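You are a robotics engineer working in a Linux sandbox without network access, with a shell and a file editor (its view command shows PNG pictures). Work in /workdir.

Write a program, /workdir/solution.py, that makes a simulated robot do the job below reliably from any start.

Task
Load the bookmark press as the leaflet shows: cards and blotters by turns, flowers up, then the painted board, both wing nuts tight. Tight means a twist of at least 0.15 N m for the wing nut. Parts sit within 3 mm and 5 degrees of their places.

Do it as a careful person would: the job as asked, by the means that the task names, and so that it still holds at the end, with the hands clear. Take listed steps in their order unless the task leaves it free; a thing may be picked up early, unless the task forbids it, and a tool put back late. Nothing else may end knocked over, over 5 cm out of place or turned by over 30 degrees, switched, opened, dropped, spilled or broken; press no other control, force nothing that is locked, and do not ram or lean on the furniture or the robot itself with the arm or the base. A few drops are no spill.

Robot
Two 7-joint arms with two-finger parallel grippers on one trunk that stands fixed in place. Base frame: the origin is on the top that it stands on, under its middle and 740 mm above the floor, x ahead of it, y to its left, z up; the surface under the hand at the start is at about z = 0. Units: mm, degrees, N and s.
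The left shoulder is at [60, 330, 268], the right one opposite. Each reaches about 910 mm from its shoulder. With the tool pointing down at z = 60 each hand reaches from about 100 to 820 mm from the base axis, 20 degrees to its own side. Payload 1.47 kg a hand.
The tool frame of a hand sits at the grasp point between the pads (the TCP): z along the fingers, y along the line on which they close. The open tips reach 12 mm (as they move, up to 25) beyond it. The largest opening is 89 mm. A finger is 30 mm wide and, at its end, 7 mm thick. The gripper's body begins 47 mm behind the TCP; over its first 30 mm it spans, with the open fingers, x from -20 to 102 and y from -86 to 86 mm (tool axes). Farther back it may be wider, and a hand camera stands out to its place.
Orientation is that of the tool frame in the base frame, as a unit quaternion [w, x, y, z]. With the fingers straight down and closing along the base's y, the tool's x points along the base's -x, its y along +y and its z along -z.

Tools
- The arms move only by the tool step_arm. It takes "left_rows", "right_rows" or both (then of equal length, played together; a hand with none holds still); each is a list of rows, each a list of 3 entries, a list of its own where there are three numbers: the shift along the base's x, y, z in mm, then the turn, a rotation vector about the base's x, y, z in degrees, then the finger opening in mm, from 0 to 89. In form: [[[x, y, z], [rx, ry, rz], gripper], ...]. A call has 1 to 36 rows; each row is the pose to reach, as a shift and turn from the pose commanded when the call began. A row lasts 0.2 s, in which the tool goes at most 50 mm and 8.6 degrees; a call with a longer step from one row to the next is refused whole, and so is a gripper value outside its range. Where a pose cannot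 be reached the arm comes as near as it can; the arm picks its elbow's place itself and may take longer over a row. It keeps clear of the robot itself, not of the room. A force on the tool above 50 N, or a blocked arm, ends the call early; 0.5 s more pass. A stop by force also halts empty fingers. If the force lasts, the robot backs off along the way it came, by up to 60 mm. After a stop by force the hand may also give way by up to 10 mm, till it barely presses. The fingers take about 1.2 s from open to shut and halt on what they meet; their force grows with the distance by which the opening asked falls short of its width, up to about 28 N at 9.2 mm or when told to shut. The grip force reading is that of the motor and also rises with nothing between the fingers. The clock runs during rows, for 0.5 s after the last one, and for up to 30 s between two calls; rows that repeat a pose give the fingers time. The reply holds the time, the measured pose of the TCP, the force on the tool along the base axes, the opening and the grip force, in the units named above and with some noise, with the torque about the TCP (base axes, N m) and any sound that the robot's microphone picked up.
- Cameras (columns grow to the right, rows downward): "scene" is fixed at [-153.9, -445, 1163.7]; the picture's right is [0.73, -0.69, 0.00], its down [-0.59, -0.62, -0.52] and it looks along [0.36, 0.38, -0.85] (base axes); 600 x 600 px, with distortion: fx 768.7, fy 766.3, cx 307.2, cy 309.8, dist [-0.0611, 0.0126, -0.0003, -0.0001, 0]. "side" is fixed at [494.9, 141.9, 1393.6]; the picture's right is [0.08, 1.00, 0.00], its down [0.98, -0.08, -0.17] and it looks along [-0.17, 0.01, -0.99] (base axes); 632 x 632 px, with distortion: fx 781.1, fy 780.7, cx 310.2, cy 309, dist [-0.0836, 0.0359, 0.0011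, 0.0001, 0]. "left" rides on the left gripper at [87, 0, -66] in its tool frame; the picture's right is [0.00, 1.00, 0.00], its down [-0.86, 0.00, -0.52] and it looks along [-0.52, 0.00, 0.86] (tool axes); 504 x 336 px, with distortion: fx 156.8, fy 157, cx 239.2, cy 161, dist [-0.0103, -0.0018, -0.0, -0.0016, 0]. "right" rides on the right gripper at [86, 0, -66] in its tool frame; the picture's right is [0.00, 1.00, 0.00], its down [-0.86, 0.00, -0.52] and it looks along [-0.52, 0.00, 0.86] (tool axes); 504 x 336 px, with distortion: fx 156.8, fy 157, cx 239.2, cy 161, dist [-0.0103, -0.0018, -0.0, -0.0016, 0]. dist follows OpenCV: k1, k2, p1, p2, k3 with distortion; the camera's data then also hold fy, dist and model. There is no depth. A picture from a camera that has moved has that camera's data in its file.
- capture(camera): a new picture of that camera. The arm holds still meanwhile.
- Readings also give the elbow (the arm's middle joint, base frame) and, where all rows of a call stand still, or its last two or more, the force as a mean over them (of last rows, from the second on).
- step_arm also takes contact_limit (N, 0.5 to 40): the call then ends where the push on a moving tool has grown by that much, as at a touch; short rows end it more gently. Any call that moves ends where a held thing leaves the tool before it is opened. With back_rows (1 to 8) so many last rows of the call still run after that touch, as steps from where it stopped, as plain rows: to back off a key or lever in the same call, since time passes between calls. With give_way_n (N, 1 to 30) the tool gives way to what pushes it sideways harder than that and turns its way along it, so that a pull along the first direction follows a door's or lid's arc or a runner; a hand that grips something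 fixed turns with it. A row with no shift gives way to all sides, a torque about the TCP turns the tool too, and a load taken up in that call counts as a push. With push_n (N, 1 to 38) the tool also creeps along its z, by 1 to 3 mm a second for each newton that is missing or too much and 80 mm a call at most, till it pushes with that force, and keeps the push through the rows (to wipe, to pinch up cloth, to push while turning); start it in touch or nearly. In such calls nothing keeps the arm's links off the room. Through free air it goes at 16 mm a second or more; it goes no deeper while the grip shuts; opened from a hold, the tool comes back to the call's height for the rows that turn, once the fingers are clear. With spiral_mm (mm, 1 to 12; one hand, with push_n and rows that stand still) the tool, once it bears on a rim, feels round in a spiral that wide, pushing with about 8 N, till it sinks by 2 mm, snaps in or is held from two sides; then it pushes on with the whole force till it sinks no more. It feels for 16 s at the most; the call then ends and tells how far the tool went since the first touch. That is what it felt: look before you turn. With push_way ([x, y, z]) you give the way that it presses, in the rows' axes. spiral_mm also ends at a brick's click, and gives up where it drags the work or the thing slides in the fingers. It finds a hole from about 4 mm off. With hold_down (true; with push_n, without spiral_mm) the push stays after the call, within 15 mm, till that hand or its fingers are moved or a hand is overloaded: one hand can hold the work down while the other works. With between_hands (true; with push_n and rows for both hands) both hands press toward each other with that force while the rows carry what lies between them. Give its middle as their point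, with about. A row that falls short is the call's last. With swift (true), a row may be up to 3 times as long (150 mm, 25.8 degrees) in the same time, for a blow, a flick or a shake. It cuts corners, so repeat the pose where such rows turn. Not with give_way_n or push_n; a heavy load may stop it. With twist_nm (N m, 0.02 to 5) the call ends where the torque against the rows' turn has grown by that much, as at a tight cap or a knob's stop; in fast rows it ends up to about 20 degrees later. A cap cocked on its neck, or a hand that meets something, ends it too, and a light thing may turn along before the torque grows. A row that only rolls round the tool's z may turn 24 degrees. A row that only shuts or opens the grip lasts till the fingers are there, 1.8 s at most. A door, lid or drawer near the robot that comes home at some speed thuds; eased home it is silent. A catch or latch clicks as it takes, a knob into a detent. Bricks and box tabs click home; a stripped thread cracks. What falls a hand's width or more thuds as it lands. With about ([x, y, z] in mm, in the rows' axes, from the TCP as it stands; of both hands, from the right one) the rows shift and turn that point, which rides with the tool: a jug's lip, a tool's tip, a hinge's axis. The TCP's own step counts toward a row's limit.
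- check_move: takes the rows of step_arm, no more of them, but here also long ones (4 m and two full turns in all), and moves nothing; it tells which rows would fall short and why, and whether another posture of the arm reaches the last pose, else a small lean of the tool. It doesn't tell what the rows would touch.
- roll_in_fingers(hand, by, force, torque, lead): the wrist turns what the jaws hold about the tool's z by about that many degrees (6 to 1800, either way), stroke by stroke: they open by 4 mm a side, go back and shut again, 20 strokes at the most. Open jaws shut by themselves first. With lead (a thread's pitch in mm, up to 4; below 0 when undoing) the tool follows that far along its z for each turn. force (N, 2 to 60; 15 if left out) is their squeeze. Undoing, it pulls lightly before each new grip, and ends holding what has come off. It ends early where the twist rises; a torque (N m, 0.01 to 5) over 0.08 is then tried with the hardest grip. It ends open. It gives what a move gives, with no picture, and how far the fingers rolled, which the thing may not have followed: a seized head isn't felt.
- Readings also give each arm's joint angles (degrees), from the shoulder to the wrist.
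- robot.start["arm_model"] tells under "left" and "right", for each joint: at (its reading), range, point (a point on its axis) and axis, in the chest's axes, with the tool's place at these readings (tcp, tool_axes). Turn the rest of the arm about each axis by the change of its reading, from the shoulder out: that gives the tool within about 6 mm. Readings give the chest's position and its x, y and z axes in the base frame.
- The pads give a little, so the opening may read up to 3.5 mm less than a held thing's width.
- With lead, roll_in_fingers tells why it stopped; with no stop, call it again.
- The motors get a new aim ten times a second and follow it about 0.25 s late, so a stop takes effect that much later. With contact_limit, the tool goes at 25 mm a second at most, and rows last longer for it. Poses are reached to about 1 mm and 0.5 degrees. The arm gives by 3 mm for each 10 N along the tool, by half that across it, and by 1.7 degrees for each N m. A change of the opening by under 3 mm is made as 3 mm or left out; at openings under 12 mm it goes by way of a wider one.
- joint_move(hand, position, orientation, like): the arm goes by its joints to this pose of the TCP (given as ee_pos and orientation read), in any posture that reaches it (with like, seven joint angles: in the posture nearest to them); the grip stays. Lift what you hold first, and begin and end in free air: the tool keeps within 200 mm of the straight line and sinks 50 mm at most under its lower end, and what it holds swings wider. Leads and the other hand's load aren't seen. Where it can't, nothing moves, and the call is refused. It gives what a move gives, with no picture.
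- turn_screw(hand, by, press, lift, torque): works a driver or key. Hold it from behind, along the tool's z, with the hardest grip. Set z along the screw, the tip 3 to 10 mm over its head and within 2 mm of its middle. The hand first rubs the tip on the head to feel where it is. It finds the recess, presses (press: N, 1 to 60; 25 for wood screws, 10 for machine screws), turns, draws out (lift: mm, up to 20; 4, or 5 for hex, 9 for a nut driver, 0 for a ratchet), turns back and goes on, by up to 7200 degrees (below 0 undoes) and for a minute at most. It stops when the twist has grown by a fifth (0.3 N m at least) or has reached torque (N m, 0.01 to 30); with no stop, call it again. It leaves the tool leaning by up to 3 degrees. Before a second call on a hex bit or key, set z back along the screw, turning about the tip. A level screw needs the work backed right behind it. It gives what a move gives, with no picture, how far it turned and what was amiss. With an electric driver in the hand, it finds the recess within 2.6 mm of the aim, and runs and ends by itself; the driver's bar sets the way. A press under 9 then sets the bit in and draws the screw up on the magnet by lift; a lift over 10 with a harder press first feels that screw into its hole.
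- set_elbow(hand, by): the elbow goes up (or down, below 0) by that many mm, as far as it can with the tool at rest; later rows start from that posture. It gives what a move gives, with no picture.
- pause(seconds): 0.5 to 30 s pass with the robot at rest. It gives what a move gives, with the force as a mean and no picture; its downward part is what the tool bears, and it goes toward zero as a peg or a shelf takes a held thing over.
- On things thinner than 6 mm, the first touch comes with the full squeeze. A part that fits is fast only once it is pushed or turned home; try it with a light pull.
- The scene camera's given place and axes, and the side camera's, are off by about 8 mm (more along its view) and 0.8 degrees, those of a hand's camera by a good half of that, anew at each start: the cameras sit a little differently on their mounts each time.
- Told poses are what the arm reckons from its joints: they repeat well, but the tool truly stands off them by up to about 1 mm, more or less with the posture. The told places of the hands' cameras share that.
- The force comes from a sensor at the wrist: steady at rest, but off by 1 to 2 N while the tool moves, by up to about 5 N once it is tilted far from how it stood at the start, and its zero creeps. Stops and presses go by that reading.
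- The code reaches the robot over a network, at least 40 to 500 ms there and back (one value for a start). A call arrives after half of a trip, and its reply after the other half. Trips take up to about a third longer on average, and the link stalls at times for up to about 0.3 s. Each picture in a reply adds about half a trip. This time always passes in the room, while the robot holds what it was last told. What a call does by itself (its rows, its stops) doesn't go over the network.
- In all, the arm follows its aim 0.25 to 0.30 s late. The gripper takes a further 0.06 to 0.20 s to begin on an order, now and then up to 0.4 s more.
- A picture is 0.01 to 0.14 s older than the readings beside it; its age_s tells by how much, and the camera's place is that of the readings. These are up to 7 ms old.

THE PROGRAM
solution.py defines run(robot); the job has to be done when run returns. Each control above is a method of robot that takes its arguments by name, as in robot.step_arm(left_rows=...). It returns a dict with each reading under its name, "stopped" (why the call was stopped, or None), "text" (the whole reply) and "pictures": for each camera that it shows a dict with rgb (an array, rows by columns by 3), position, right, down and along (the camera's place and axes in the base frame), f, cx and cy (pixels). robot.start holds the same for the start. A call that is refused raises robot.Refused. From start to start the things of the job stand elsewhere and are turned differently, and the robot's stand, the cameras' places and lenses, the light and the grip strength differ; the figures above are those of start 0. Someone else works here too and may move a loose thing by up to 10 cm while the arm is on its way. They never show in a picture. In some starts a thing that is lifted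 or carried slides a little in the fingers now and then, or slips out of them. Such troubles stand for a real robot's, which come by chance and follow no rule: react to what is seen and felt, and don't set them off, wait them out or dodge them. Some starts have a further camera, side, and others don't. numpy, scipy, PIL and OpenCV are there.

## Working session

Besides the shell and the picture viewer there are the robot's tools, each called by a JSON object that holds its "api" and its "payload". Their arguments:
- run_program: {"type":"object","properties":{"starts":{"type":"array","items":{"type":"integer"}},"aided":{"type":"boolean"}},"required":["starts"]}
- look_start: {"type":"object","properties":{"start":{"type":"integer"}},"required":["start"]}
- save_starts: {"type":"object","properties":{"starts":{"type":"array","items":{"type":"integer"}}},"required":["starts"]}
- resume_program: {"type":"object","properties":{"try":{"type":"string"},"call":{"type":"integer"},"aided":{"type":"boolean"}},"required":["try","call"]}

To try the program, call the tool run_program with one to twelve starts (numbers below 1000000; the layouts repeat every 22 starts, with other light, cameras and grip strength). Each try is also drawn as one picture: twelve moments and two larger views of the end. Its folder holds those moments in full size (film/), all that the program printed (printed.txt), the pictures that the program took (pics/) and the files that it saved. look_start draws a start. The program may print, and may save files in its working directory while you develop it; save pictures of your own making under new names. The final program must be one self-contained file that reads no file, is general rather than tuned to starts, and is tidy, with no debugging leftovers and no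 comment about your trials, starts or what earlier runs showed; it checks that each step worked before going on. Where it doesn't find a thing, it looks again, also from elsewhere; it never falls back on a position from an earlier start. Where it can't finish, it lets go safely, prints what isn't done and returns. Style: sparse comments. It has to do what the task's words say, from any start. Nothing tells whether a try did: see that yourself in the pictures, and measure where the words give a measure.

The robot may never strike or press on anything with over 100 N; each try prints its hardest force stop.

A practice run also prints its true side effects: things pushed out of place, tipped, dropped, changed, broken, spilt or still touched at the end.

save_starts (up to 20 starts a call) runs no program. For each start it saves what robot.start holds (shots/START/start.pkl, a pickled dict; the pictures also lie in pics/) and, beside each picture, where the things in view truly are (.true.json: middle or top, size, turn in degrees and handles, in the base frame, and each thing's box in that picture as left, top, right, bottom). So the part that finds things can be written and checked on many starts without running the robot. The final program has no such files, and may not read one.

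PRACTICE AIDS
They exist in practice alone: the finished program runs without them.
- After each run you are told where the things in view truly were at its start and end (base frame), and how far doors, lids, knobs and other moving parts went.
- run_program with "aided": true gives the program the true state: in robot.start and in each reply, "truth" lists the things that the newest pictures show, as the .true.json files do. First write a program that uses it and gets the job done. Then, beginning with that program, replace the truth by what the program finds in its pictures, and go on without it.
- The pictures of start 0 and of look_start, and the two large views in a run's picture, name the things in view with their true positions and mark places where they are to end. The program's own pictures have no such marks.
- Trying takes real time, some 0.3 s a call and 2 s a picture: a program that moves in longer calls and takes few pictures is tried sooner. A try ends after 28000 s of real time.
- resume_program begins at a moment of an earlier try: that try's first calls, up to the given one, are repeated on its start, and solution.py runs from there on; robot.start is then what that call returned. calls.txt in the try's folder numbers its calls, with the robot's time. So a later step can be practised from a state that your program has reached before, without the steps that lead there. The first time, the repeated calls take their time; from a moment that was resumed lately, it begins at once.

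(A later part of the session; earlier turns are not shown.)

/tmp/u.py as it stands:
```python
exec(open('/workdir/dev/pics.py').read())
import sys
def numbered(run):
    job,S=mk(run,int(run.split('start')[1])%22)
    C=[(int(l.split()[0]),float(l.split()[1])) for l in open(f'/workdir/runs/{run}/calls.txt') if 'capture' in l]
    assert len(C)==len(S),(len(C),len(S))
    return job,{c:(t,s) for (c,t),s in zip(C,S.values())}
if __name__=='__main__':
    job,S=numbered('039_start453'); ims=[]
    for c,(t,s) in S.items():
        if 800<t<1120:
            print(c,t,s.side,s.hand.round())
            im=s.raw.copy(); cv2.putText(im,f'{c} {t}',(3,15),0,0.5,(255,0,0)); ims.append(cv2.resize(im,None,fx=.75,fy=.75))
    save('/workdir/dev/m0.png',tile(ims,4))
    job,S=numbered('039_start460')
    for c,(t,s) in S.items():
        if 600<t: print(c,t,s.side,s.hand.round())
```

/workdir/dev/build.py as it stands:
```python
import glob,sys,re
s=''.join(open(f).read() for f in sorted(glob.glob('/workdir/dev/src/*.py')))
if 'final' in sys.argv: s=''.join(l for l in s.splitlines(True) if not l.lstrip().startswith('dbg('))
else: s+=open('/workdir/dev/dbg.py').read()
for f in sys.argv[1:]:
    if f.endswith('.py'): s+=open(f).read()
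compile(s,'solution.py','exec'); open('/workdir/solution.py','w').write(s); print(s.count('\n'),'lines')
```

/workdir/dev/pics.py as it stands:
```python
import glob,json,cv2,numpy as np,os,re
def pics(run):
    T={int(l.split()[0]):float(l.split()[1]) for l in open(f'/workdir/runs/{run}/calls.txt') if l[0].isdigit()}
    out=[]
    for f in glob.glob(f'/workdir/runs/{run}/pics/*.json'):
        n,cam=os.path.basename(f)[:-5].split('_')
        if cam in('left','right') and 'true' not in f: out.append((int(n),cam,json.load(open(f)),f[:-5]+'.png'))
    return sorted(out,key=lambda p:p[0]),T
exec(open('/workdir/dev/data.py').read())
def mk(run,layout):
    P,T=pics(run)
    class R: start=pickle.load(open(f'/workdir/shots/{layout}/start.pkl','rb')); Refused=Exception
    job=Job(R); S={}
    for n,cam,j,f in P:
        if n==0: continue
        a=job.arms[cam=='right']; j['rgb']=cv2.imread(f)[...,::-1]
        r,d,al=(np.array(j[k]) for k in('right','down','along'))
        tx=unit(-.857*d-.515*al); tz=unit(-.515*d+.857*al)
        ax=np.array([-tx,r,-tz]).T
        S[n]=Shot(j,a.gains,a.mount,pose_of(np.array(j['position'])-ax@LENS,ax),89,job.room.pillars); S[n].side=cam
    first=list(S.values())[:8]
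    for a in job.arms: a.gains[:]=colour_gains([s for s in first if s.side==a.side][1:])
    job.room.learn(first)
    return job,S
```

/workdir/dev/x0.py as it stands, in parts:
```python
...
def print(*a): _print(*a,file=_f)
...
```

View /workdir/dev/m0.png

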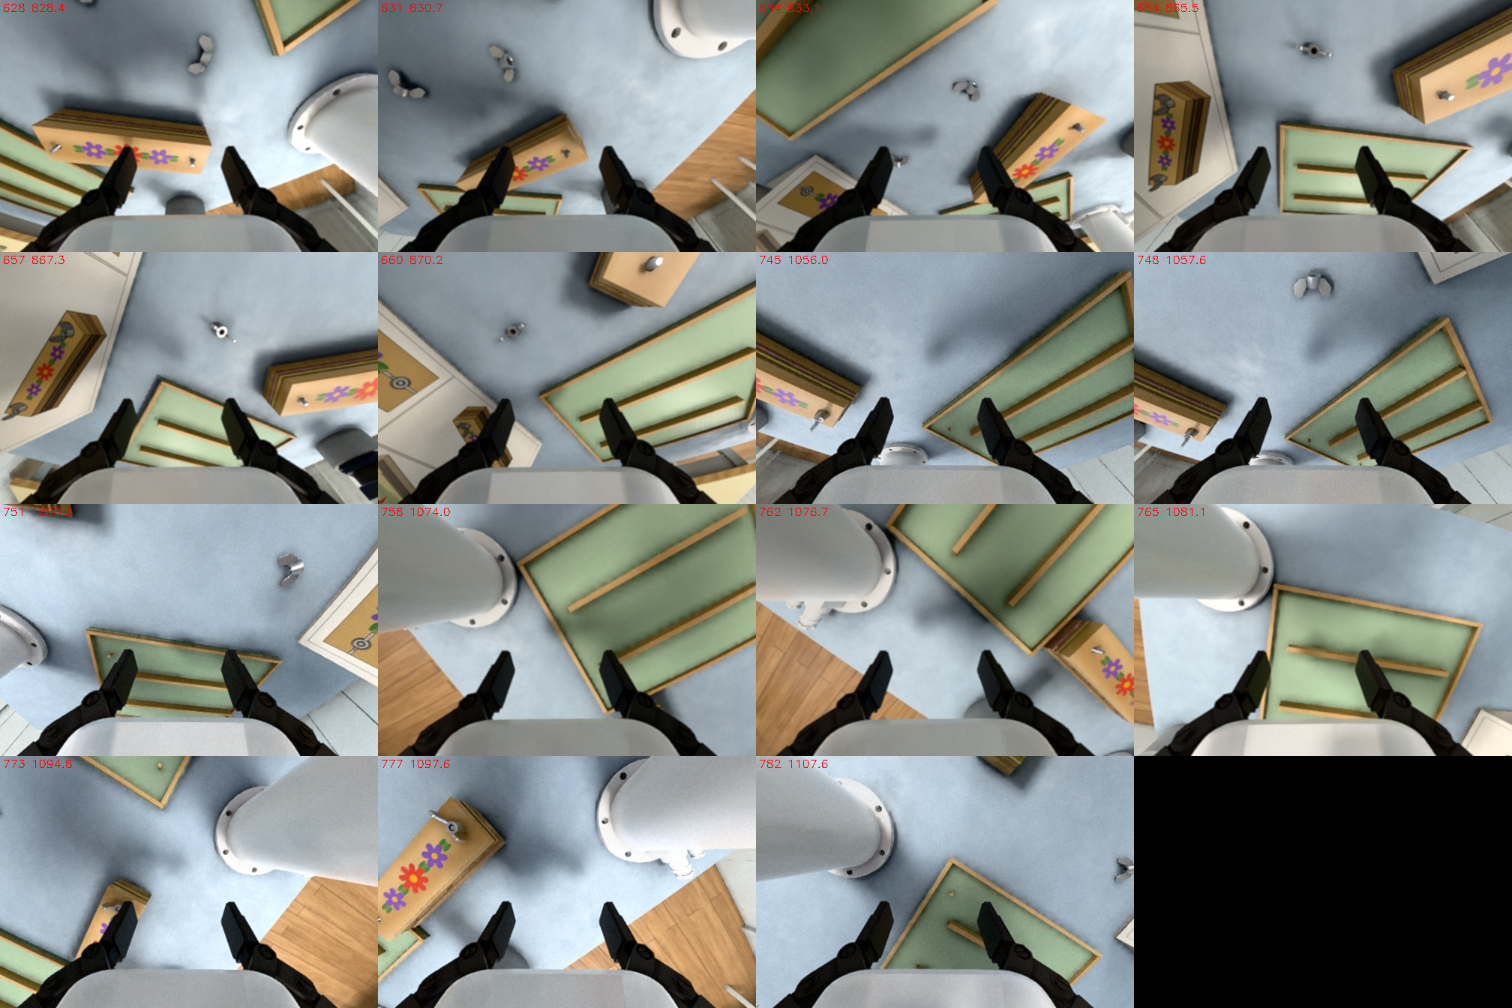

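```bash
cd /workdir && python dev/build.py; cp /tmp/u.py dev/numbered.py
```

```text
1989 lines
```

{"api": "run_program", "payload": {"starts": [453,460], "aided": true}}

```text
start 453: the program ran to its end; ended at 1865 s after 1251 calls; force stops 0; side effects: none; picture: runs/040_start453/film.png
truly, at the start (base frame, mm): press base middle [229.0, -91.0, 25.0], turned 41.0 degrees; corrugated card middle [200.0, 171.0, 20.0], turned -88.0 degrees; daisy blotter middle [293.0, -430.0, 19.0], turned -90.0 degrees; corrugated card middle [286.0, 173.0, 20.0], turned -88.0 degrees; fern blotter middle [379.0, -430.0, 19.0], turned -90.0 degrees; corrugated card middle [371.0, 176.0, 20.0], turned -88.0 degrees; painted board middle [417.0, -411.0, 26.0], turned 69.0 degrees; wing nut middle [220.0, -314.0, 12.0], turned 162.0 degrees; wing nut middle [123.0, -604.0, 5.0], turned 106.0 degrees; bookmark press leaflet middle [614.0, -46.0, 133.0], turned -91.0 degrees; blotter tray middle [355.0, -430.0, 9.0], turned -90.0 degrees; card tray middle [286.0, 173.0, 9.0], turned -88.0 degrees
truly, at the end (base frame, mm): press base middle [227.0, -92.0, 25.0], turned 36.0 degrees; corrugated card middle [227.0, -92.0, 16.0], turned -144.0 degrees; daisy blotter middle [227.0, -91.0, 19.0], turned 36.0 degrees; corrugated card middle [227.0, -92.0, 22.0], turned -144.0 degrees; fern blotter middle [226.0, -92.0, 26.0], turned 36.0 degrees; corrugated card middle [226.0, -92.0, 29.0], turned -144.0 degrees; painted board middle [226.0, -92.0, 37.0], turned -144.0 degrees; wing nut middle [160.0, -140.0, 52.0], turned -41.0 degrees; wing nut middle [293.0, -45.0, 52.0], turned -61.0 degrees; blotter tray middle [356.0, -440.0, 9.0], turned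 -89.0 degrees
Looking again: the left hand did not arrive (stopped in row 6 (left hand): the held thing left the tool; the commanded pose is now the measured one).
Looking again: the nut is not where it should be.
Looking again: the left hand did not arrive (stopped in row 6 (left hand): the held thing left the tool; the commanded pose is now the measured one).
Looking again: the left hand did not arrive (stopped in row 18 (left hand): the held thing left the tool; the commanded pose is now the measured one).
The press is loaded and both wing nuts are tight.

start 460: the program ran to its end; ended at 1411 s after 811 calls; force stops 0; side effects: none; picture: runs/040_start460/film.png
truly, at the start (base frame, mm): press base middle [289.0, 62.0, 25.0], turned 15.0 degrees; corrugated card middle [223.0, 298.0, 20.0], turned -87.0 degrees; daisy blotter middle [293.0, -230.0, 19.0], turned -90.0 degrees; corrugated card middle [309.0, 302.0, 20.0], turned -87.0 degrees; fern blotter middle [379.0, -230.0, 19.0], turned -90.0 degrees; corrugated card middle [395.0, 306.0, 20.0], turned -87.0 degrees; painted board middle [427.0, -243.0, 26.0], turned 77.0 degrees; wing nut middle [36.0, -84.0, 5.0], turned -103.0 degrees; wing nut middle [123.0, -255.0, 5.0], turned 8.0 degrees; bookmark press leaflet middle [627.0, 62.0, 133.0], turned -91.0 degrees; blotter tray middle [355.0, -230.0, 9.0], turned -90.0 degrees
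truly, at the end (base frame, mm): press base middle [289.0, 65.0, 25.0], turned 11.0 degrees; corrugated card middle [289.0, 64.0, 29.0], turned 11.0 degrees; daisy blotter middle [289.0, 65.0, 19.0], turned 11.0 degrees; corrugated card middle [289.0, 65.0, 22.0], turned -169.0 degrees; fern blotter middle [289.0, 65.0, 26.0], turned 11.0 degrees; corrugated card middle [289.0, 64.0, 16.0], turned -169.0 degrees; painted board middle [290.0, 65.0, 37.0], turned -169.0 degrees; wing nut middle [209.0, 49.0, 52.0], turned -83.0 degrees; wing nut middle [370.0, 80.0, 52.0], turned 97.0 degrees; blotter tray middle [355.0, -230.0, 9.0], turned -90.0 degrees; card tray middle [309.0, 302.0, 9.0], turned -87.0 degrees
Looking again: the right hand did not arrive (out of reach).
The press is loaded and both wing nuts are tight.
```

```bash
cd /workdir && cat > solution.py <<'E'
def run(robot):
    print(robot.start["stopped"], " | ".join(l for l in robot.start["text"].split("\n") if "chest" not in l)[:900])
E
grep -n -B6 "TROUBLE" runs/040_start460/out.txt | cut -c1-200; grep -n -A60 "STEP the first wing" runs/040_start460/out.txt | cut -c1-190 | tail -32
```

```text
281-shot 48
282-fit card 2 [221.17 297.87 20.66 92.66 -0.15 -2.18] 0.93 1.0 1.0
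283-sheet [221.17 297.87 20.66 92.66 -0.15 -2.18] ('T', [223.0, 298.0, 20.0], -87.0, 0)
284-  r 353.9 [359.2 277.6 125. -70.62 -0.85 0.18] 66.0 [-0.5, -0.3, -0.1] 0.0   
285-  r 357.9 [358.5 275.5 117.2 172.32 -1.02 0.18] 66.0 [-0.3, -0.2, -0.4] -0.01   
286-  r 362.2 [231.4 274.5 86.5 91.94 -1.06 0.23] 66.0 [0.1, 0.2, 0.2] 0.0   
287:TROUBLE the right hand did not arrive (out of reach)
606-fit board 3 [289.22 61.07 42.32 14.39 -0.34 0.12] 0.99 1.0 0.58
607-press right 6 [289.22 61.07 43. 14.39 0. 0. ]  ('T', [289.0, 61.0, 25.0], 14.0, 0)
608-  r 734.5 [270.6 65.9 109.7 19.81 -0.02 0.11] 37.6 [0.3, -0.5, -0.2] -0.01   
609-  r 740.2 [ 137.3 -222.2 62.1 -110.8 -27.02 0.05] 37.6 [-0.1, 0.2, -0.3] 0.0   
610-  elbow [ 15.1 -39.9 55.2 170.5 27.5 67.5 -32.2] 41.670571971289064
611-  raised [ 16.5 -39.1 53.4 170.7 26.3 66.8 -31.2] [ 137.4 -222.1 62.2 -110.69 -26.85 -0. ]
612-grasp right [ 126.53 -251.49 29.66 -110.64 -27. 0. ] 43 2.65 False
613-  r 743.5 [ 137.4 -222.1 62.2 -110.69 -26.85 -0. ] 42.4 [-0.3, -0.4, -0.5] 0.0   
614-  r 745.2 [ 132.3 -235.7 46.6 -110.64 -27.19 0.04] 42.4 [0.2, -0.5, -0.1] -0.04   
615-  r 747.4 [ 127.3 -249.2 32.2 -110.53 -27.17 0.02] 42.4 [0.1, 0.0, -0.1] -0.03 {'contact_limit': 3}  
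616-  r 749.4 [ 127.4 -251. 28. -110.55 -27.08 0.09] 42.4 [0.3, 0.1, -0.1] -0.02 {'contact_limit': 3}  
617-  r 750.8 [ 128.2 -249.2 31.4 -110.77 -27.04 0.31] 9.2 [2.9, 0.2, 9.7] 0.03   
618-  r 752.4 [ 136.1 -225.4 56.8 -110.55 -27.08 0.09] 9.2 [0.2, -0.2, -0.4] -0.04   
619-  r 757.4 [ 376. -346.2 105. 162.2 -27.26 0.17] 9.2 [0.1, 0.1, -0.3] -0.01   
620-  r 761.0 [ 591.2 -504.2 50.8 74.95 -27.02 -0.31] 9.2 [0.4, -0.2, -0.3] 0.03   
621-  elbow [-18.7 35.1 -9.9 100.4 38.9 57.7 52.9] 1.6865640786715517
622-lay [ 595. -495. 0. 75. 0. 0.] 5.133276406221155 3.5976592605384656
623-  r 762.9 [ 592.1 -499.1 35.3 75.08 -27. -0.18] 9.2 [0.1, -0.2, -0.4] 0.0 {'contact_limit': 3}  
624-  r 765.2 [ 592.1 -499.2 31.3 75. -26.98 -0.16] 9.2 [-0.1, 0.2, 0.2] 0.0 {'contact_limit': 3} stopped in row 6 (right hand): touch 
625-  r 766.2 [ 592.1 -499.2 31.3 75.08 -27. -0.18] 9.2 [-0.1, 0.1, -0.1] 0.0   
626-  r 768.0 [ 591.5 -499.1 32. 75.08 -27. -0.18] 45.6 [-0.4, -0.1, -0.1] -0.03   
627-  r 769.4 [ 591.9 -499. 61.5 75. -26.98 -0.16] 45.6 [0.5, -0.1, -0.1] 0.02   
628-  r 771.8 [ 592.4 -499.1 61.6 75. -26.98 -0.16] 88.8 [0.1, -0.3, -0.2] 0.0   
629-  r 774.5 [ 580.7 -409.3 75.2 99.82 0.01 -0.16] 88.8 [0.1, 0.0, -0.3] -0.01   
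630-  elbow [ 3.5 22.9 -13. 114.5 7.3 43.3 66.5] 1.2559550684711667
631-shot 102
632-  r 776.9 [ 525.5 -428.2 75.4 99.98 -0.18 0.15] 88.8 [0.0, -0.6, -0.3] -0.01   
633-  elbow [ 2.5 14.9 -14.7 126.3 6.1 39.6 63.6] 0.5745244428544538
634-shot 103
635-  r 780.6 [ 531.6 -411.7 75.6 160.08 -0.02 -0.11] 88.8 [-0.2, -0.7, -0.4] -0.01   
636-  elbow [ -2. 14.9 -8. 125.9 3.3 39.4 7.8] 0.1585254914153893
637-shot 104
```

{"api": "resume_program", "payload": {"try": "039_start453", "call": 713}}

```text
start 453: the program ran to its end; ended at 987 s after 0 calls; force stops 0; side effects: press nut2 is still touched; picture: runs/041_start453/film.png
truly, at the start (base frame, mm): press base middle [229.0, -91.0, 25.0], turned 41.0 degrees; corrugated card middle [200.0, 171.0, 20.0], turned -88.0 degrees; daisy blotter middle [293.0, -430.0, 19.0], turned -90.0 degrees; corrugated card middle [286.0, 173.0, 20.0], turned -88.0 degrees; fern blotter middle [379.0, -430.0, 19.0], turned -90.0 degrees; corrugated card middle [371.0, 176.0, 20.0], turned -88.0 degrees; painted board middle [417.0, -411.0, 26.0], turned 69.0 degrees; wing nut middle [220.0, -314.0, 12.0], turned 162.0 degrees; wing nut middle [123.0, -604.0, 5.0], turned 106.0 degrees; bookmark press leaflet middle [614.0, -46.0, 133.0], turned -91.0 degrees; blotter tray middle [355.0, -430.0, 9.0], turned -90.0 degrees; card tray middle [286.0, 173.0, 9.0], turned -88.0 degrees
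truly, at the end (base frame, mm): press base middle [228.0, -92.0, 25.0], turned 41.0 degrees; corrugated card middle [229.0, -91.0, 16.0], turned -139.0 degrees; daisy blotter middle [229.0, -91.0, 19.0], turned 41.0 degrees; corrugated card middle [228.0, -92.0, 22.0], turned -139.0 degrees; fern blotter middle [228.0, -92.0, 26.0], turned 41.0 degrees; corrugated card middle [227.0, -92.0, 29.0], turned -139.0 degrees; painted board middle [228.0, -92.0, 37.0], turned -139.0 degrees; wing nut middle [436.0, -166.0, 5.0], turned 129.0 degrees; wing nut middle [166.0, -145.0, 54.0], turned -180.0 degrees; blotter tray middle [352.0, -424.0, 9.0], turned -91.0 degrees; card tray middle [286.0, 173.0, 9.0], turned -88.0 degrees; bookmark press leaflet middle [614.0, -46.0, 133.0], turned -91.0 degrees
None time_s: 986.8 | left_ee_pos: [166.9, -145.2, 78.6] | left_orientation: [-0.002, -0.003, 1.0, -0.002] | left_ft_force: [-0.1, 1.9, 11.1] | left_mean force: [-0.14, 1.83, 10.89] | left_moment: [0.07, 0.11, 0.04] | left_finger_gap: 2.7 | left_grip_force: 25.3 | left_joint angles: [36.2, 21.0, 42.2, 123.3, -20.5, 42.5, -87.9] | left_elbow: [153.0, 217.8, 528.0] | right_ee_pos: [384.9, -513.9, 330.0] | right_orientation: [0.001, 0.967, -0.256, 0.001] | right_ft_force: [0.5, 0.1, -0.4] | right_mean force: [0.51, 0.13, -0.38] | right_moment: [-0.02, 0.08, 0.0] | right_finger_gap: 48.0 | right_grip_force: 0.1 | right_joint angles: [-24.9, -20.6, -3.8, 120.7, -1.5, 79.8, 1.6] | right_elbow: [8.9, -310.1, 561.1] | left joints allow a turn about the tool's z of: [110.0, -280.0]
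```

{"api": "resume_program", "payload": {"try": "039_start460", "call": 575}}

```text
start 460: the program ran to its end; ended at 943 s after 0 calls; force stops 0; side effects: press nut1 is still touched; picture: runs/042_start460/film.png
truly, at the start (base frame, mm): press base middle [289.0, 62.0, 25.0], turned 15.0 degrees; corrugated card middle [223.0, 298.0, 20.0], turned -87.0 degrees; daisy blotter middle [293.0, -230.0, 19.0], turned -90.0 degrees; corrugated card middle [309.0, 302.0, 20.0], turned -87.0 degrees; fern blotter middle [379.0, -230.0, 19.0], turned -90.0 degrees; corrugated card middle [395.0, 306.0, 20.0], turned -87.0 degrees; painted board middle [427.0, -243.0, 26.0], turned 77.0 degrees; wing nut middle [36.0, -84.0, 5.0], turned -103.0 degrees; wing nut middle [123.0, -255.0, 5.0], turned 8.0 degrees; bookmark press leaflet middle [627.0, 62.0, 133.0], turned -91.0 degrees; blotter tray middle [355.0, -230.0, 9.0], turned -90.0 degrees
truly, at the end (base frame, mm): press base middle [290.0, 63.0, 25.0], turned 14.0 degrees; corrugated card middle [290.0, 63.0, 22.0], turned 14.0 degrees; daisy blotter middle [289.0, 63.0, 19.0], turned 14.0 degrees; corrugated card middle [290.0, 64.0, 29.0], turned -166.0 degrees; fern blotter middle [290.0, 64.0, 26.0], turned 14.0 degrees; corrugated card middle [290.0, 63.0, 16.0], turned -167.0 degrees; painted board middle [289.0, 64.0, 37.0], turned -166.0 degrees; wing nut middle [369.0, 82.0, 52.0], turned -30.0 degrees; wing nut middle [123.0, -255.0, 5.0], turned 8.0 degrees; card tray middle [309.0, 302.0, 9.0], turned -87.0 degrees; bookmark press leaflet middle [627.0, 62.0, 133.0], turned -91.0 degrees; blotter tray middle [355.0, -230.0, 9.0], turned -90.0 degrees
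None time_s: 942.5 | left_ee_pos: [329.8, 599.9, 329.8] | left_orientation: [0.0, 0.924, 0.382, -0.001] | left_ft_force: [0.4, 0.3, -0.1] | left_mean force: [0.34, 0.38, -0.35] | left_moment: [-0.05, 0.05, 0.01] | left_finger_gap: 46.4 | left_grip_force: 0.0 | left_joint angles: [-43.9, -18.8, -0.9, 119.2, -0.3, 79.6, 0.2] | left_elbow: [27.1, 299.0, 562.0] | right_ee_pos: [368.8, 82.9, 78.5] | right_orientation: [0.001, 0.259, 0.966, 0.002] | right_ft_force: [0.7, 0.3, -0.2] | right_mean force: [0.34, 0.04, -0.21] | right_moment: [-0.04, 0.06, 0.0] | right_finger_gap: 2.8 | right_grip_force: 21.4 | right_joint angles: [19.2, 24.6, 36.0, 116.7, -20.3, 44.7, -82.7] | right_elbow: [201.1, -248.2, 517.0] | right joints allow a turn about the tool's z of: [280.0, -120.0]
```

{"api": "resume_program", "payload": {"try": "039_start453", "call": 733}}

```text
start 453: the program ran to its end; ended at 1035 s after 0 calls; force stops 0; side effects: press nut2 is still touched; picture: runs/043_start453/film.png
truly, at the start (base frame, mm): press base middle [229.0, -91.0, 25.0], turned 41.0 degrees; corrugated card middle [200.0, 171.0, 20.0], turned -88.0 degrees; daisy blotter middle [293.0, -430.0, 19.0], turned -90.0 degrees; corrugated card middle [286.0, 173.0, 20.0], turned -88.0 degrees; fern blotter middle [379.0, -430.0, 19.0], turned -90.0 degrees; corrugated card middle [371.0, 176.0, 20.0], turned -88.0 degrees; painted board middle [417.0, -411.0, 26.0], turned 69.0 degrees; wing nut middle [220.0, -314.0, 12.0], turned 162.0 degrees; wing nut middle [123.0, -604.0, 5.0], turned 106.0 degrees; bookmark press leaflet middle [614.0, -46.0, 133.0], turned -91.0 degrees; blotter tray middle [355.0, -430.0, 9.0], turned -90.0 degrees; card tray middle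 [286.0, 173.0, 9.0], turned -88.0 degrees
truly, at the end (base frame, mm): press base middle [174.0, -61.0, 25.0], turned 94.0 degrees; corrugated card middle [174.0, -61.0, 16.0], turned -86.0 degrees; daisy blotter middle [174.0, -61.0, 19.0], turned 94.0 degrees; corrugated card middle [174.0, -62.0, 22.0], turned -86.0 degrees; fern blotter middle [174.0, -62.0, 26.0], turned 94.0 degrees; corrugated card middle [174.0, -62.0, 29.0], turned -86.0 degrees; painted board middle [173.0, -61.0, 37.0], turned -86.0 degrees; wing nut middle [436.0, -166.0, 5.0], turned 129.0 degrees; wing nut middle [180.0, -143.0, 52.0], turned -173.0 degrees; blotter tray middle [352.0, -424.0, 9.0], turned -91.0 degrees; card tray middle [283.0, 180.0, 9.0], turned -90.0 degrees
stopped in row 20 (left hand): the torque grew by the amount asked; the commanded pose is now the measured one time_s: 1035.0 | left_ee_pos: [165.7, -144.6, 76.4] | left_orientation: [-0.001, -0.065, 0.998, -0.001] | left_ft_force: [0.2, 1.0, -0.4] | left_moment: [0.09, 0.04, -0.01] | left_finger_gap: 3.1 | left_grip_force: 25.2 | left_joint angles: [31.0, 23.3, 47.9, 123.3, -25.1, 43.3, -77.3] | left_elbow: [167.0, 220.0, 523.0] | right_ee_pos: [384.9, -513.9, 329.9] | right_orientation: [0.001, 0.967, -0.256, 0.0] | right_ft_force: [0.4, 0.2, -0.5] | right_moment: [-0.04, 0.07, 0.01] | right_finger_gap: 48.0 | right_grip_force: 0.1 | right_joint angles: [-24.8, -20.6, -3.8, 120.7, -1.5, 79.8, 1.6] | right_elbow: [9.1, -310.0, 560.9] | left joints allow a turn about the tool's z of: [120.0, -270.0] | stopped in row 20 (left hand): the torque grew by the amount asked; the commanded pose is now the measured one
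```

{"api": "resume_program", "payload": {"try": "039_start460", "call": 768}}

```text
start 460: the program ran to its end; ended at 1324 s after 0 calls; force stops 1, the hardest at 50 N; side effects: press nut2 is still touched; picture: runs/044_start460/film.png
truly, at the start (base frame, mm): press base middle [289.0, 62.0, 25.0], turned 15.0 degrees; corrugated card middle [223.0, 298.0, 20.0], turned -87.0 degrees; daisy blotter middle [293.0, -230.0, 19.0], turned -90.0 degrees; corrugated card middle [309.0, 302.0, 20.0], turned -87.0 degrees; fern blotter middle [379.0, -230.0, 19.0], turned -90.0 degrees; corrugated card middle [395.0, 306.0, 20.0], turned -87.0 degrees; painted board middle [427.0, -243.0, 26.0], turned 77.0 degrees; wing nut middle [36.0, -84.0, 5.0], turned -103.0 degrees; wing nut middle [123.0, -255.0, 5.0], turned 8.0 degrees; bookmark press leaflet middle [627.0, 62.0, 133.0], turned -91.0 degrees; blotter tray middle [355.0, -230.0, 9.0], turned -90.0 degrees
truly, at the end (base frame, mm): press base middle [290.0, 69.0, 25.0], turned 14.0 degrees; corrugated card middle [290.0, 69.0, 22.0], turned 14.0 degrees; daisy blotter middle [290.0, 69.0, 19.0], turned 14.0 degrees; corrugated card middle [290.0, 70.0, 29.0], turned -166.0 degrees; fern blotter middle [290.0, 70.0, 26.0], turned 14.0 degrees; corrugated card middle [290.0, 70.0, 16.0], turned -166.0 degrees; painted board middle [289.0, 70.0, 37.0], turned -166.0 degrees; wing nut middle [369.0, 89.0, 52.0], turned -76.0 degrees; wing nut middle [210.0, 49.0, 52.0], turned 106.0 degrees; card tray middle [309.0, 302.0, 9.0], turned -87.0 degrees; blotter tray middle [355.0, -230.0, 9.0], turned -90.0 degrees; bookmark press leaflet middle [627.0, 62.0, 133.0],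 turned -91.0 degrees
None time_s: 1324.3 | left_ee_pos: [329.6, 600.0, 329.8] | left_orientation: [0.0, 0.924, 0.382, 0.0] | left_ft_force: [0.2, 0.1, -0.8] | left_mean force: [0.38, 0.03, -0.67] | left_moment: [-0.01, 0.02, 0.0] | left_finger_gap: 46.4 | left_grip_force: 0.0 | left_joint angles: [-43.6, -18.8, -1.2, 119.2, -0.4, 79.6, 0.3] | left_elbow: [27.1, 300.0, 562.0] | right_ee_pos: [209.6, 48.8, 76.1] | right_orientation: [0.002, 0.603, 0.797, 0.015] | right_ft_force: [-0.7, -1.2, 32.9] | right_mean force: [-0.68, -1.57, 33.71] | right_moment: [-0.28, -0.04, 0.3] | right_finger_gap: 3.2 | right_grip_force: 21.4 | right_joint angles: [36.4, 3.1, 32.1, 142.7, -4.3, 33.2, -33.8] | right_elbow: [92.1, -272.2, 558.0] | right joints allow a turn about the tool's z of: [210.0, -180.0] | stops so far: 1, the hardest at 50 N
```

{"api": "resume_program", "payload": {"try": "039_start453", "call": 732}}

```text
start 453: the program ran to its end; ended at 1029 s after 0 calls; force stops 0; side effects: press nut2 is still touched; picture: runs/045_start453/film.png
truly, at the start (base frame, mm): press base middle [229.0, -91.0, 25.0], turned 41.0 degrees; corrugated card middle [200.0, 171.0, 20.0], turned -88.0 degrees; daisy blotter middle [293.0, -430.0, 19.0], turned -90.0 degrees; corrugated card middle [286.0, 173.0, 20.0], turned -88.0 degrees; fern blotter middle [379.0, -430.0, 19.0], turned -90.0 degrees; corrugated card middle [371.0, 176.0, 20.0], turned -88.0 degrees; painted board middle [417.0, -411.0, 26.0], turned 69.0 degrees; wing nut middle [220.0, -314.0, 12.0], turned 162.0 degrees; wing nut middle [123.0, -604.0, 5.0], turned 106.0 degrees; bookmark press leaflet middle [614.0, -46.0, 133.0], turned -91.0 degrees; blotter tray middle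 [355.0, -430.0, 9.0], turned -90.0 degrees; card tray middle [286.0, 173.0, 9.0], turned -88.0 degrees
truly, at the end (base frame, mm): press base middle [228.0, -92.0, 25.0], turned 40.0 degrees; corrugated card middle [229.0, -91.0, 16.0], turned -139.0 degrees; daisy blotter middle [228.0, -91.0, 19.0], turned 41.0 degrees; corrugated card middle [227.0, -91.0, 22.0], turned -140.0 degrees; fern blotter middle [228.0, -92.0, 26.0], turned 41.0 degrees; corrugated card middle [227.0, -92.0, 29.0], turned -139.0 degrees; painted board middle [227.0, -92.0, 37.0], turned -139.0 degrees; wing nut middle [436.0, -166.0, 5.0], turned 129.0 degrees; wing nut middle [166.0, -145.0, 53.0], turned 0.0 degrees; blotter tray middle [352.0, -424.0, 9.0], turned -91.0 degrees; card tray middle [286.0, 173.0, 9.0], turned -88.0 degrees
None time_s: 1029.0 | left_ee_pos: [166.5, -144.6, 77.4] | left_orientation: [0.001, 1.0, -0.001, -0.002] | left_ft_force: [-0.1, -0.3, -0.4] | left_mean force: [-0.15, -0.2, -0.47] | left_moment: [0.05, -0.02, 0.02] | left_finger_gap: 2.7 | left_grip_force: 25.3 | left_joint angles: [58.7, 16.6, 19.0, 124.0, -7.9, 40.4, 82.9] | left_elbow: [114.0, 208.8, 535.0] | right_ee_pos: [384.9, -513.9, 330.0] | right_orientation: [0.001, 0.967, -0.256, 0.001] | right_ft_force: [0.3, 0.2, -0.4] | right_mean force: [0.4, 0.15, -0.42] | right_moment: [-0.04, 0.05, 0.0] | right_finger_gap: 48.0 | right_grip_force: 0.1 | right_joint angles: [-24.8, -20.6, -3.8, 120.7, -1.5, 79.8, 1.6] | right_elbow: [8.9, -310.1, 561.1] | left joints allow a turn about the tool's z of: [290.0, -100.0]
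```

{"api": "resume_program", "payload": {"try": "039_start460", "call": 615}}

```text
start 460: the program ran to its end; ended at 1015 s after 0 calls; force stops 0; side effects: press nut2 is still touched; picture: runs/046_start460/film.png
truly, at the start (base frame, mm): press base middle [289.0, 62.0, 25.0], turned 15.0 degrees; corrugated card middle [223.0, 298.0, 20.0], turned -87.0 degrees; daisy blotter middle [293.0, -230.0, 19.0], turned -90.0 degrees; corrugated card middle [309.0, 302.0, 20.0], turned -87.0 degrees; fern blotter middle [379.0, -230.0, 19.0], turned -90.0 degrees; corrugated card middle [395.0, 306.0, 20.0], turned -87.0 degrees; painted board middle [427.0, -243.0, 26.0], turned 77.0 degrees; wing nut middle [36.0, -84.0, 5.0], turned -103.0 degrees; wing nut middle [123.0, -255.0, 5.0], turned 8.0 degrees; bookmark press leaflet middle [627.0, 62.0, 133.0], turned -91.0 degrees; blotter tray middle [355.0, -230.0, 9.0], turned -90.0 degrees
truly, at the end (base frame, mm): press base middle [289.0, 65.0, 25.0], turned 13.0 degrees; corrugated card middle [290.0, 65.0, 22.0], turned 13.0 degrees; daisy blotter middle [289.0, 65.0, 19.0], turned 12.0 degrees; corrugated card middle [289.0, 66.0, 29.0], turned -168.0 degrees; fern blotter middle [289.0, 65.0, 26.0], turned 12.0 degrees; corrugated card middle [289.0, 65.0, 16.0], turned -168.0 degrees; painted board middle [289.0, 66.0, 37.0], turned -167.0 degrees; wing nut middle [369.0, 83.0, 52.0], turned -78.0 degrees; wing nut middle [128.0, -265.0, 8.0], turned 57.0 degrees; blotter tray middle [355.0, -230.0, 9.0], turned -90.0 degrees; card tray middle [309.0, 302.0, 9.0], turned -87.0 degrees
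None time_s: 1015.1 | left_ee_pos: [329.8, 599.9, 329.8] | left_orientation: [0.0, 0.924, 0.382, -0.001] | left_ft_force: [0.2, 0.5, -0.8] | left_mean force: [0.21, 0.25, -0.4] | left_moment: [-0.06, 0.03, 0.01] | left_finger_gap: 46.4 | left_grip_force: 0.0 | left_joint angles: [-43.8, -18.8, -1.0, 119.2, -0.3, 79.6, 0.2] | left_elbow: [27.1, 300.0, 562.0] | right_ee_pos: [128.7, -249.2, 31.5] | right_orientation: [0.131, 0.802, 0.55, -0.19] | right_ft_force: [3.2, -0.3, 10.0] | right_mean force: [1.55, -0.07, 6.73] | right_moment: [-0.02, -0.15, -0.07] | right_finger_gap: 10.4 | right_grip_force: 24.0 | right_joint angles: [37.9, -28.0, 27.7, 178.4, 10.5, 54.1, -17.3] | right_elbow: [-30.9, -370.2, 548.0] | right joints allow a turn about the tool's z of: [20.0, -50.0]
```

{"api": "resume_program", "payload": {"try": "039_start460", "call": 763}}

```text
start 460: the program ran to its end; ended at 1314 s after 0 calls; force stops 1, the hardest at 50 N; side effects: press nut2 is still touched; picture: runs/047_start460/film.png
truly, at the start (base frame, mm): press base middle [289.0, 62.0, 25.0], turned 15.0 degrees; corrugated card middle [223.0, 298.0, 20.0], turned -87.0 degrees; daisy blotter middle [293.0, -230.0, 19.0], turned -90.0 degrees; corrugated card middle [309.0, 302.0, 20.0], turned -87.0 degrees; fern blotter middle [379.0, -230.0, 19.0], turned -90.0 degrees; corrugated card middle [395.0, 306.0, 20.0], turned -87.0 degrees; painted board middle [427.0, -243.0, 26.0], turned 77.0 degrees; wing nut middle [36.0, -84.0, 5.0], turned -103.0 degrees; wing nut middle [123.0, -255.0, 5.0], turned 8.0 degrees; bookmark press leaflet middle [627.0, 62.0, 133.0], turned -91.0 degrees; blotter tray middle [355.0, -230.0, 9.0], turned -90.0 degrees
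truly, at the end (base frame, mm): press base middle [289.0, 69.0, 25.0], turned 15.0 degrees; corrugated card middle [290.0, 69.0, 22.0], turned 15.0 degrees; daisy blotter middle [289.0, 69.0, 19.0], turned 15.0 degrees; corrugated card middle [289.0, 70.0, 29.0], turned -165.0 degrees; fern blotter middle [289.0, 69.0, 26.0], turned 15.0 degrees; corrugated card middle [289.0, 69.0, 16.0], turned -166.0 degrees; painted board middle [289.0, 70.0, 37.0], turned -165.0 degrees; wing nut middle [368.0, 90.0, 52.0], turned -75.0 degrees; wing nut middle [210.0, 48.0, 52.0], turned 137.0 degrees; card tray middle [309.0, 302.0, 9.0], turned -87.0 degrees; blotter tray middle [355.0, -230.0, 9.0], turned -90.0 degrees; bookmark press leaflet middle [627.0, 62.0, 133.0], turned -91.0 degrees
stopped in row 5 (right hand): the torque grew by the amount asked; the commanded pose is now the measured one time_s: 1314.0 | left_ee_pos: [329.7, 600.0, 329.7] | left_orientation: [0.0, 0.924, 0.382, -0.001] | left_ft_force: [0.2, 0.0, -0.6] | left_moment: [0.01, 0.02, 0.0] | left_finger_gap: 46.4 | left_grip_force: 0.0 | left_joint angles: [-43.6, -18.8, -1.2, 119.2, -0.4, 79.6, 0.3] | left_elbow: [26.9, 299.8, 562.0] | right_ee_pos: [209.6, 47.8, 77.2] | right_orientation: [0.0, 0.366, 0.931, 0.002] | right_ft_force: [-0.6, -1.1, 1.0] | right_moment: [-0.04, 0.0, -0.07] | right_finger_gap: 2.8 | right_grip_force: 21.3 | right_joint angles: [34.0, 3.6, 34.2, 141.6, -3.5, 35.2, -66.1] | right_elbow: [94.8, -271.1, 558.1] | right joints allow a turn about the tool's z of: [240.0, -110.0] | stops so far: 1, the hardest at 50 N | stopped in row 5 (right hand): the torque grew by the amount asked; the commanded pose is now the measured one
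```

{"api": "resume_program", "payload": {"try": "039_start460", "call": 764}}

```text
start 460: the program ran to its end; ended at 1316 s after 0 calls; force stops 0; side effects: press nut2 is still touched; picture: runs/048_start460/film.png
truly, at the start (base frame, mm): press base middle [289.0, 62.0, 25.0], turned 15.0 degrees; corrugated card middle [223.0, 298.0, 20.0], turned -87.0 degrees; daisy blotter middle [293.0, -230.0, 19.0], turned -90.0 degrees; corrugated card middle [309.0, 302.0, 20.0], turned -87.0 degrees; fern blotter middle [379.0, -230.0, 19.0], turned -90.0 degrees; corrugated card middle [395.0, 306.0, 20.0], turned -87.0 degrees; painted board middle [427.0, -243.0, 26.0], turned 77.0 degrees; wing nut middle [36.0, -84.0, 5.0], turned -103.0 degrees; wing nut middle [123.0, -255.0, 5.0], turned 8.0 degrees; bookmark press leaflet middle [627.0, 62.0, 133.0], turned -91.0 degrees; blotter tray middle [355.0, -230.0, 9.0], turned -90.0 degrees
truly, at the end (base frame, mm): press base middle [289.0, 69.0, 25.0], turned 15.0 degrees; corrugated card middle [290.0, 69.0, 22.0], turned 15.0 degrees; daisy blotter middle [289.0, 69.0, 19.0], turned 15.0 degrees; corrugated card middle [289.0, 70.0, 29.0], turned -165.0 degrees; fern blotter middle [289.0, 70.0, 26.0], turned 15.0 degrees; corrugated card middle [289.0, 70.0, 16.0], turned -166.0 degrees; painted board middle [289.0, 70.0, 37.0], turned -165.0 degrees; wing nut middle [369.0, 90.0, 52.0], turned -75.0 degrees; wing nut middle [210.0, 48.0, 52.0], turned 137.0 degrees; card tray middle [309.0, 302.0, 9.0], turned -87.0 degrees; blotter tray middle [355.0, -230.0, 9.0], turned -90.0 degrees; bookmark press leaflet middle [627.0, 62.0, 133.0], turned -91.0 degrees
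None time_s: 1315.6 | left_ee_pos: [329.7, 600.0, 329.8] | left_orientation: [0.0, 0.924, 0.382, -0.001] | left_ft_force: [0.5, 0.1, -0.7] | left_mean force: [0.35, 0.01, -0.68] | left_moment: [0.0, 0.06, 0.0] | left_finger_gap: 46.4 | left_grip_force: 0.0 | left_joint angles: [-43.6, -18.8, -1.2, 119.2, -0.4, 79.6, 0.3] | left_elbow: [27.1, 300.0, 562.0] | right_ee_pos: [209.7, 48.1, 77.2] | right_orientation: [0.002, 0.366, 0.931, 0.006] | right_ft_force: [-2.7, -3.5, 16.4] | right_mean force: [-2.84, -3.75, 16.54] | right_moment: [-0.11, 0.02, -0.06] | right_finger_gap: 3.2 | right_grip_force: 21.3 | right_joint angles: [34.0, 3.4, 34.3, 142.0, -3.6, 34.6, -65.9] | right_elbow: [94.1, -272.2, 558.0] | right joints allow a turn about the tool's z of: [240.0, -110.0] | stops so far: 1, the hardest at 50 N
```

```bash
cd /workdir && cp solution.py dev/probe.py && cat > solution.py <<'E'
import numpy as np
def run(robot):
    yaws = np.r_[0, np.linspace(0, -180, 19), [-180] * 2]
    r=robot.step_arm(left_rows=[[[0,0,0],[0,0,y],0] for y in yaws.tolist()],push_n=10,twist_nm=0.08)
    print(r["stopped"], " | ".join(l for l in r["text"].split("\n") if "chest" not in l and "right" not in l)[:900])
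E
```

```text
(no output)
```

{"api": "resume_program", "payload": {"try": "039_start453", "call": 732}}

```text
start 453: the program ran to its end; ended at 1035 s after 1 calls; force stops 0; side effects: press nut2 is still touched; picture: runs/049_start453/film.png
truly, at the start (base frame, mm): press base middle [229.0, -91.0, 25.0], turned 41.0 degrees; corrugated card middle [200.0, 171.0, 20.0], turned -88.0 degrees; daisy blotter middle [293.0, -430.0, 19.0], turned -90.0 degrees; corrugated card middle [286.0, 173.0, 20.0], turned -88.0 degrees; fern blotter middle [379.0, -430.0, 19.0], turned -90.0 degrees; corrugated card middle [371.0, 176.0, 20.0], turned -88.0 degrees; painted board middle [417.0, -411.0, 26.0], turned 69.0 degrees; wing nut middle [220.0, -314.0, 12.0], turned 162.0 degrees; wing nut middle [123.0, -604.0, 5.0], turned 106.0 degrees; bookmark press leaflet middle [614.0, -46.0, 133.0], turned -91.0 degrees; blotter tray middle [355.0, -430.0, 9.0], turned -90.0 degrees; card tray middle [286.0, 173.0, 9.0], turned -88.0 degrees
truly, at the end (base frame, mm): press base middle [229.0, -94.0, 25.0], turned 40.0 degrees; corrugated card middle [229.0, -93.0, 16.0], turned -140.0 degrees; daisy blotter middle [229.0, -93.0, 19.0], turned 40.0 degrees; corrugated card middle [228.0, -93.0, 22.0], turned -140.0 degrees; fern blotter middle [228.0, -94.0, 26.0], turned 40.0 degrees; corrugated card middle [228.0, -94.0, 29.0], turned -140.0 degrees; painted board middle [228.0, -94.0, 37.0], turned -140.0 degrees; wing nut middle [436.0, -166.0, 5.0], turned 129.0 degrees; wing nut middle [166.0, -146.0, 52.0], turned -172.0 degrees; blotter tray middle [352.0, -424.0, 9.0], turned -91.0 degrees; card tray middle [286.0, 173.0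, 9.0], turned -88.0 degrees
stopped in row 20 (left hand): the torque grew by the amount asked; the commanded pose is now the measured one time_s: 1035.0 | left_ee_pos: [166.1, -146.3, 76.9] | left_orientation: [0.0, -0.066, 0.998, -0.003] | left_ft_force: [-0.4, 0.3, -0.1] | left_moment: [0.11, -0.01, -0.02] | left_finger_gap: 2.7 | left_grip_force: 25.6 | left_joint angles: [31.0, 23.5, 48.0, 123.0, -25.5, 43.4, -76.8] | left_elbow: [168.0, 220.1, 522.8] | left joints allow a turn about the tool's z of: [120.0, -270.0] | stopped in row 20 (left hand): the torque grew by the amount asked; the commanded pose is now the measured one
```

```bash
cd /workdir && cat > solution.py <<'E'
def run(robot):
    print(robot.start["stopped"], " | ".join(l for l in robot.start["text"].split("\n") if "chest" not in l and "left" not in l)[:900])
E
```

```text
(no output)
```

{"api": "resume_program", "payload": {"try": "039_start460", "call": 666}}

```text
start 460: the program ran to its end; ended at 1096 s after 0 calls; force stops 0; side effects: press nut2 is still touched; picture: runs/050_start460/film.png
truly, at the start (base frame, mm): press base middle [289.0, 62.0, 25.0], turned 15.0 degrees; corrugated card middle [223.0, 298.0, 20.0], turned -87.0 degrees; daisy blotter middle [293.0, -230.0, 19.0], turned -90.0 degrees; corrugated card middle [309.0, 302.0, 20.0], turned -87.0 degrees; fern blotter middle [379.0, -230.0, 19.0], turned -90.0 degrees; corrugated card middle [395.0, 306.0, 20.0], turned -87.0 degrees; painted board middle [427.0, -243.0, 26.0], turned 77.0 degrees; wing nut middle [36.0, -84.0, 5.0], turned -103.0 degrees; wing nut middle [123.0, -255.0, 5.0], turned 8.0 degrees; bookmark press leaflet middle [627.0, 62.0, 133.0], turned -91.0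 degrees; blotter tray middle [355.0, -230.0, 9.0], turned -90.0 degrees
truly, at the end (base frame, mm): press base middle [289.0, 65.0, 25.0], turned 13.0 degrees; corrugated card middle [290.0, 65.0, 22.0], turned 13.0 degrees; daisy blotter middle [289.0, 65.0, 19.0], turned 12.0 degrees; corrugated card middle [289.0, 66.0, 29.0], turned -168.0 degrees; fern blotter middle [289.0, 65.0, 26.0], turned 12.0 degrees; corrugated card middle [289.0, 65.0, 16.0], turned -168.0 degrees; painted board middle [289.0, 66.0, 37.0], turned -167.0 degrees; wing nut middle [369.0, 83.0, 52.0], turned -78.0 degrees; wing nut middle [535.0, -464.0, 5.0], turned 0.0 degrees; blotter tray middle [355.0, -230.0, 9.0], turned -90.0 degrees; card tray middle [309.0, 302.0, 9.0], turned -87.0 degrees
None time_s: 1096.2 | right_ee_pos: [535.2, -481.6, 24.0] | right_orientation: [-0.38, 0.596, 0.595, 0.382] | right_ft_force: [0.3, 0.4, 0.4] | right_mean force: [-0.11, 0.2, 0.2] | right_moment: [-0.01, 0.0, 0.0] | right_finger_gap: 36.0 | right_grip_force: 24.0 | right_joint angles: [-30.2, 56.5, -12.1, 81.9, 53.0, 98.8, -152.3] | right_elbow: [290.1, -476.2, 387.0] | right joints allow a turn about the tool's z of: [330.0, -30.0]
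```

{"api": "resume_program", "payload": {"try": "039_start460", "call": 641}}

```text
start 460: the program ran to its end; ended at 1056 s after 0 calls; force stops 0; side effects: press nut2 is still touched; picture: runs/051_start460/film.png
truly, at the start (base frame, mm): press base middle [289.0, 62.0, 25.0], turned 15.0 degrees; corrugated card middle [223.0, 298.0, 20.0], turned -87.0 degrees; daisy blotter middle [293.0, -230.0, 19.0], turned -90.0 degrees; corrugated card middle [309.0, 302.0, 20.0], turned -87.0 degrees; fern blotter middle [379.0, -230.0, 19.0], turned -90.0 degrees; corrugated card middle [395.0, 306.0, 20.0], turned -87.0 degrees; painted board middle [427.0, -243.0, 26.0], turned 77.0 degrees; wing nut middle [36.0, -84.0, 5.0], turned -103.0 degrees; wing nut middle [123.0, -255.0, 5.0], turned 8.0 degrees; bookmark press leaflet middle [627.0, 62.0, 133.0], turned -91.0 degrees; blotter tray middle [355.0, -230.0, 9.0], turned -90.0 degrees
truly, at the end (base frame, mm): press base middle [289.0, 65.0, 25.0], turned 13.0 degrees; corrugated card middle [290.0, 65.0, 22.0], turned 13.0 degrees; daisy blotter middle [289.0, 65.0, 19.0], turned 12.0 degrees; corrugated card middle [289.0, 66.0, 29.0], turned -168.0 degrees; fern blotter middle [289.0, 65.0, 26.0], turned 12.0 degrees; corrugated card middle [289.0, 65.0, 16.0], turned -168.0 degrees; painted board middle [289.0, 66.0, 37.0], turned -167.0 degrees; wing nut middle [369.0, 83.0, 52.0], turned -78.0 degrees; wing nut middle [537.0, -480.0, 5.0], turned 61.0 degrees; blotter tray middle [355.0, -230.0, 9.0], turned -90.0 degrees; card tray middle [309.0, 302.0, 9.0], turned -87.0 degrees
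None time_s: 1055.7 | right_ee_pos: [534.3, -477.3, 24.7] | right_orientation: [-0.001, 0.967, -0.254, 0.002] | right_ft_force: [-0.9, -0.1, 2.6] | right_mean force: [-0.17, -0.28, 1.07] | right_moment: [0.02, -0.08, -0.01] | right_finger_gap: 36.0 | right_grip_force: 24.0 | right_joint angles: [-12.3, 24.0, -5.0, 122.8, 4.0, 33.2, 9.2] | right_elbow: [222.1, -370.2, 515.0] | right joints allow a turn about the tool's z of: [200.0, -230.0]
```

{"api": "resume_program", "payload": {"try": "039_start460", "call": 698}}

```text
start 460: the program ran to its end; ended at 1148 s after 0 calls; force stops 1, the hardest at 50 N; side effects: press nut2 is still touched; picture: runs/052_start460/film.png
truly, at the start (base frame, mm): press base middle [289.0, 62.0, 25.0], turned 15.0 degrees; corrugated card middle [223.0, 298.0, 20.0], turned -87.0 degrees; daisy blotter middle [293.0, -230.0, 19.0], turned -90.0 degrees; corrugated card middle [309.0, 302.0, 20.0], turned -87.0 degrees; fern blotter middle [379.0, -230.0, 19.0], turned -90.0 degrees; corrugated card middle [395.0, 306.0, 20.0], turned -87.0 degrees; painted board middle [427.0, -243.0, 26.0], turned 77.0 degrees; wing nut middle [36.0, -84.0, 5.0], turned -103.0 degrees; wing nut middle [123.0, -255.0, 5.0], turned 8.0 degrees; bookmark press leaflet middle [627.0, 62.0, 133.0], turned -91.0 degrees; blotter tray middle [355.0, -230.0, 9.0], turned -90.0 degrees
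truly, at the end (base frame, mm): press base middle [289.0, 65.0, 25.0], turned 13.0 degrees; corrugated card middle [290.0, 65.0, 22.0], turned 13.0 degrees; daisy blotter middle [289.0, 65.0, 19.0], turned 12.0 degrees; corrugated card middle [289.0, 66.0, 29.0], turned -168.0 degrees; fern blotter middle [289.0, 65.0, 26.0], turned 12.0 degrees; corrugated card middle [289.0, 65.0, 16.0], turned -168.0 degrees; painted board middle [289.0, 66.0, 37.0], turned -167.0 degrees; wing nut middle [369.0, 83.0, 52.0], turned -78.0 degrees; wing nut middle [209.0, 49.0, 65.0], turned 150.0 degrees; card tray middle [309.0, 302.0, 9.0], turned -87.0 degrees; blotter tray middle [355.0, -230.0, 9.0], turned -90.0 degrees; bookmark press leaflet middle [627.0, 62.0, 133.0], turned -91.0 degrees
None time_s: 1148.0 | right_ee_pos: [210.1, 47.9, 92.1] | right_orientation: [0.002, 0.259, 0.966, 0.0] | right_ft_force: [0.1, -0.1, -0.6] | right_mean force: [0.02, -0.09, -0.63] | right_moment: [0.0, 0.0, -0.01] | right_finger_gap: 2.8 | right_grip_force: 21.4 | right_joint angles: [49.1, 1.1, 19.3, 140.7, -0.8, 38.3, -81.0] | right_elbow: [83.1, -277.2, 560.0] | right joints allow a turn about the tool's z of: [250.0, -90.0] | stops so far: 1, the hardest at 50 N
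```

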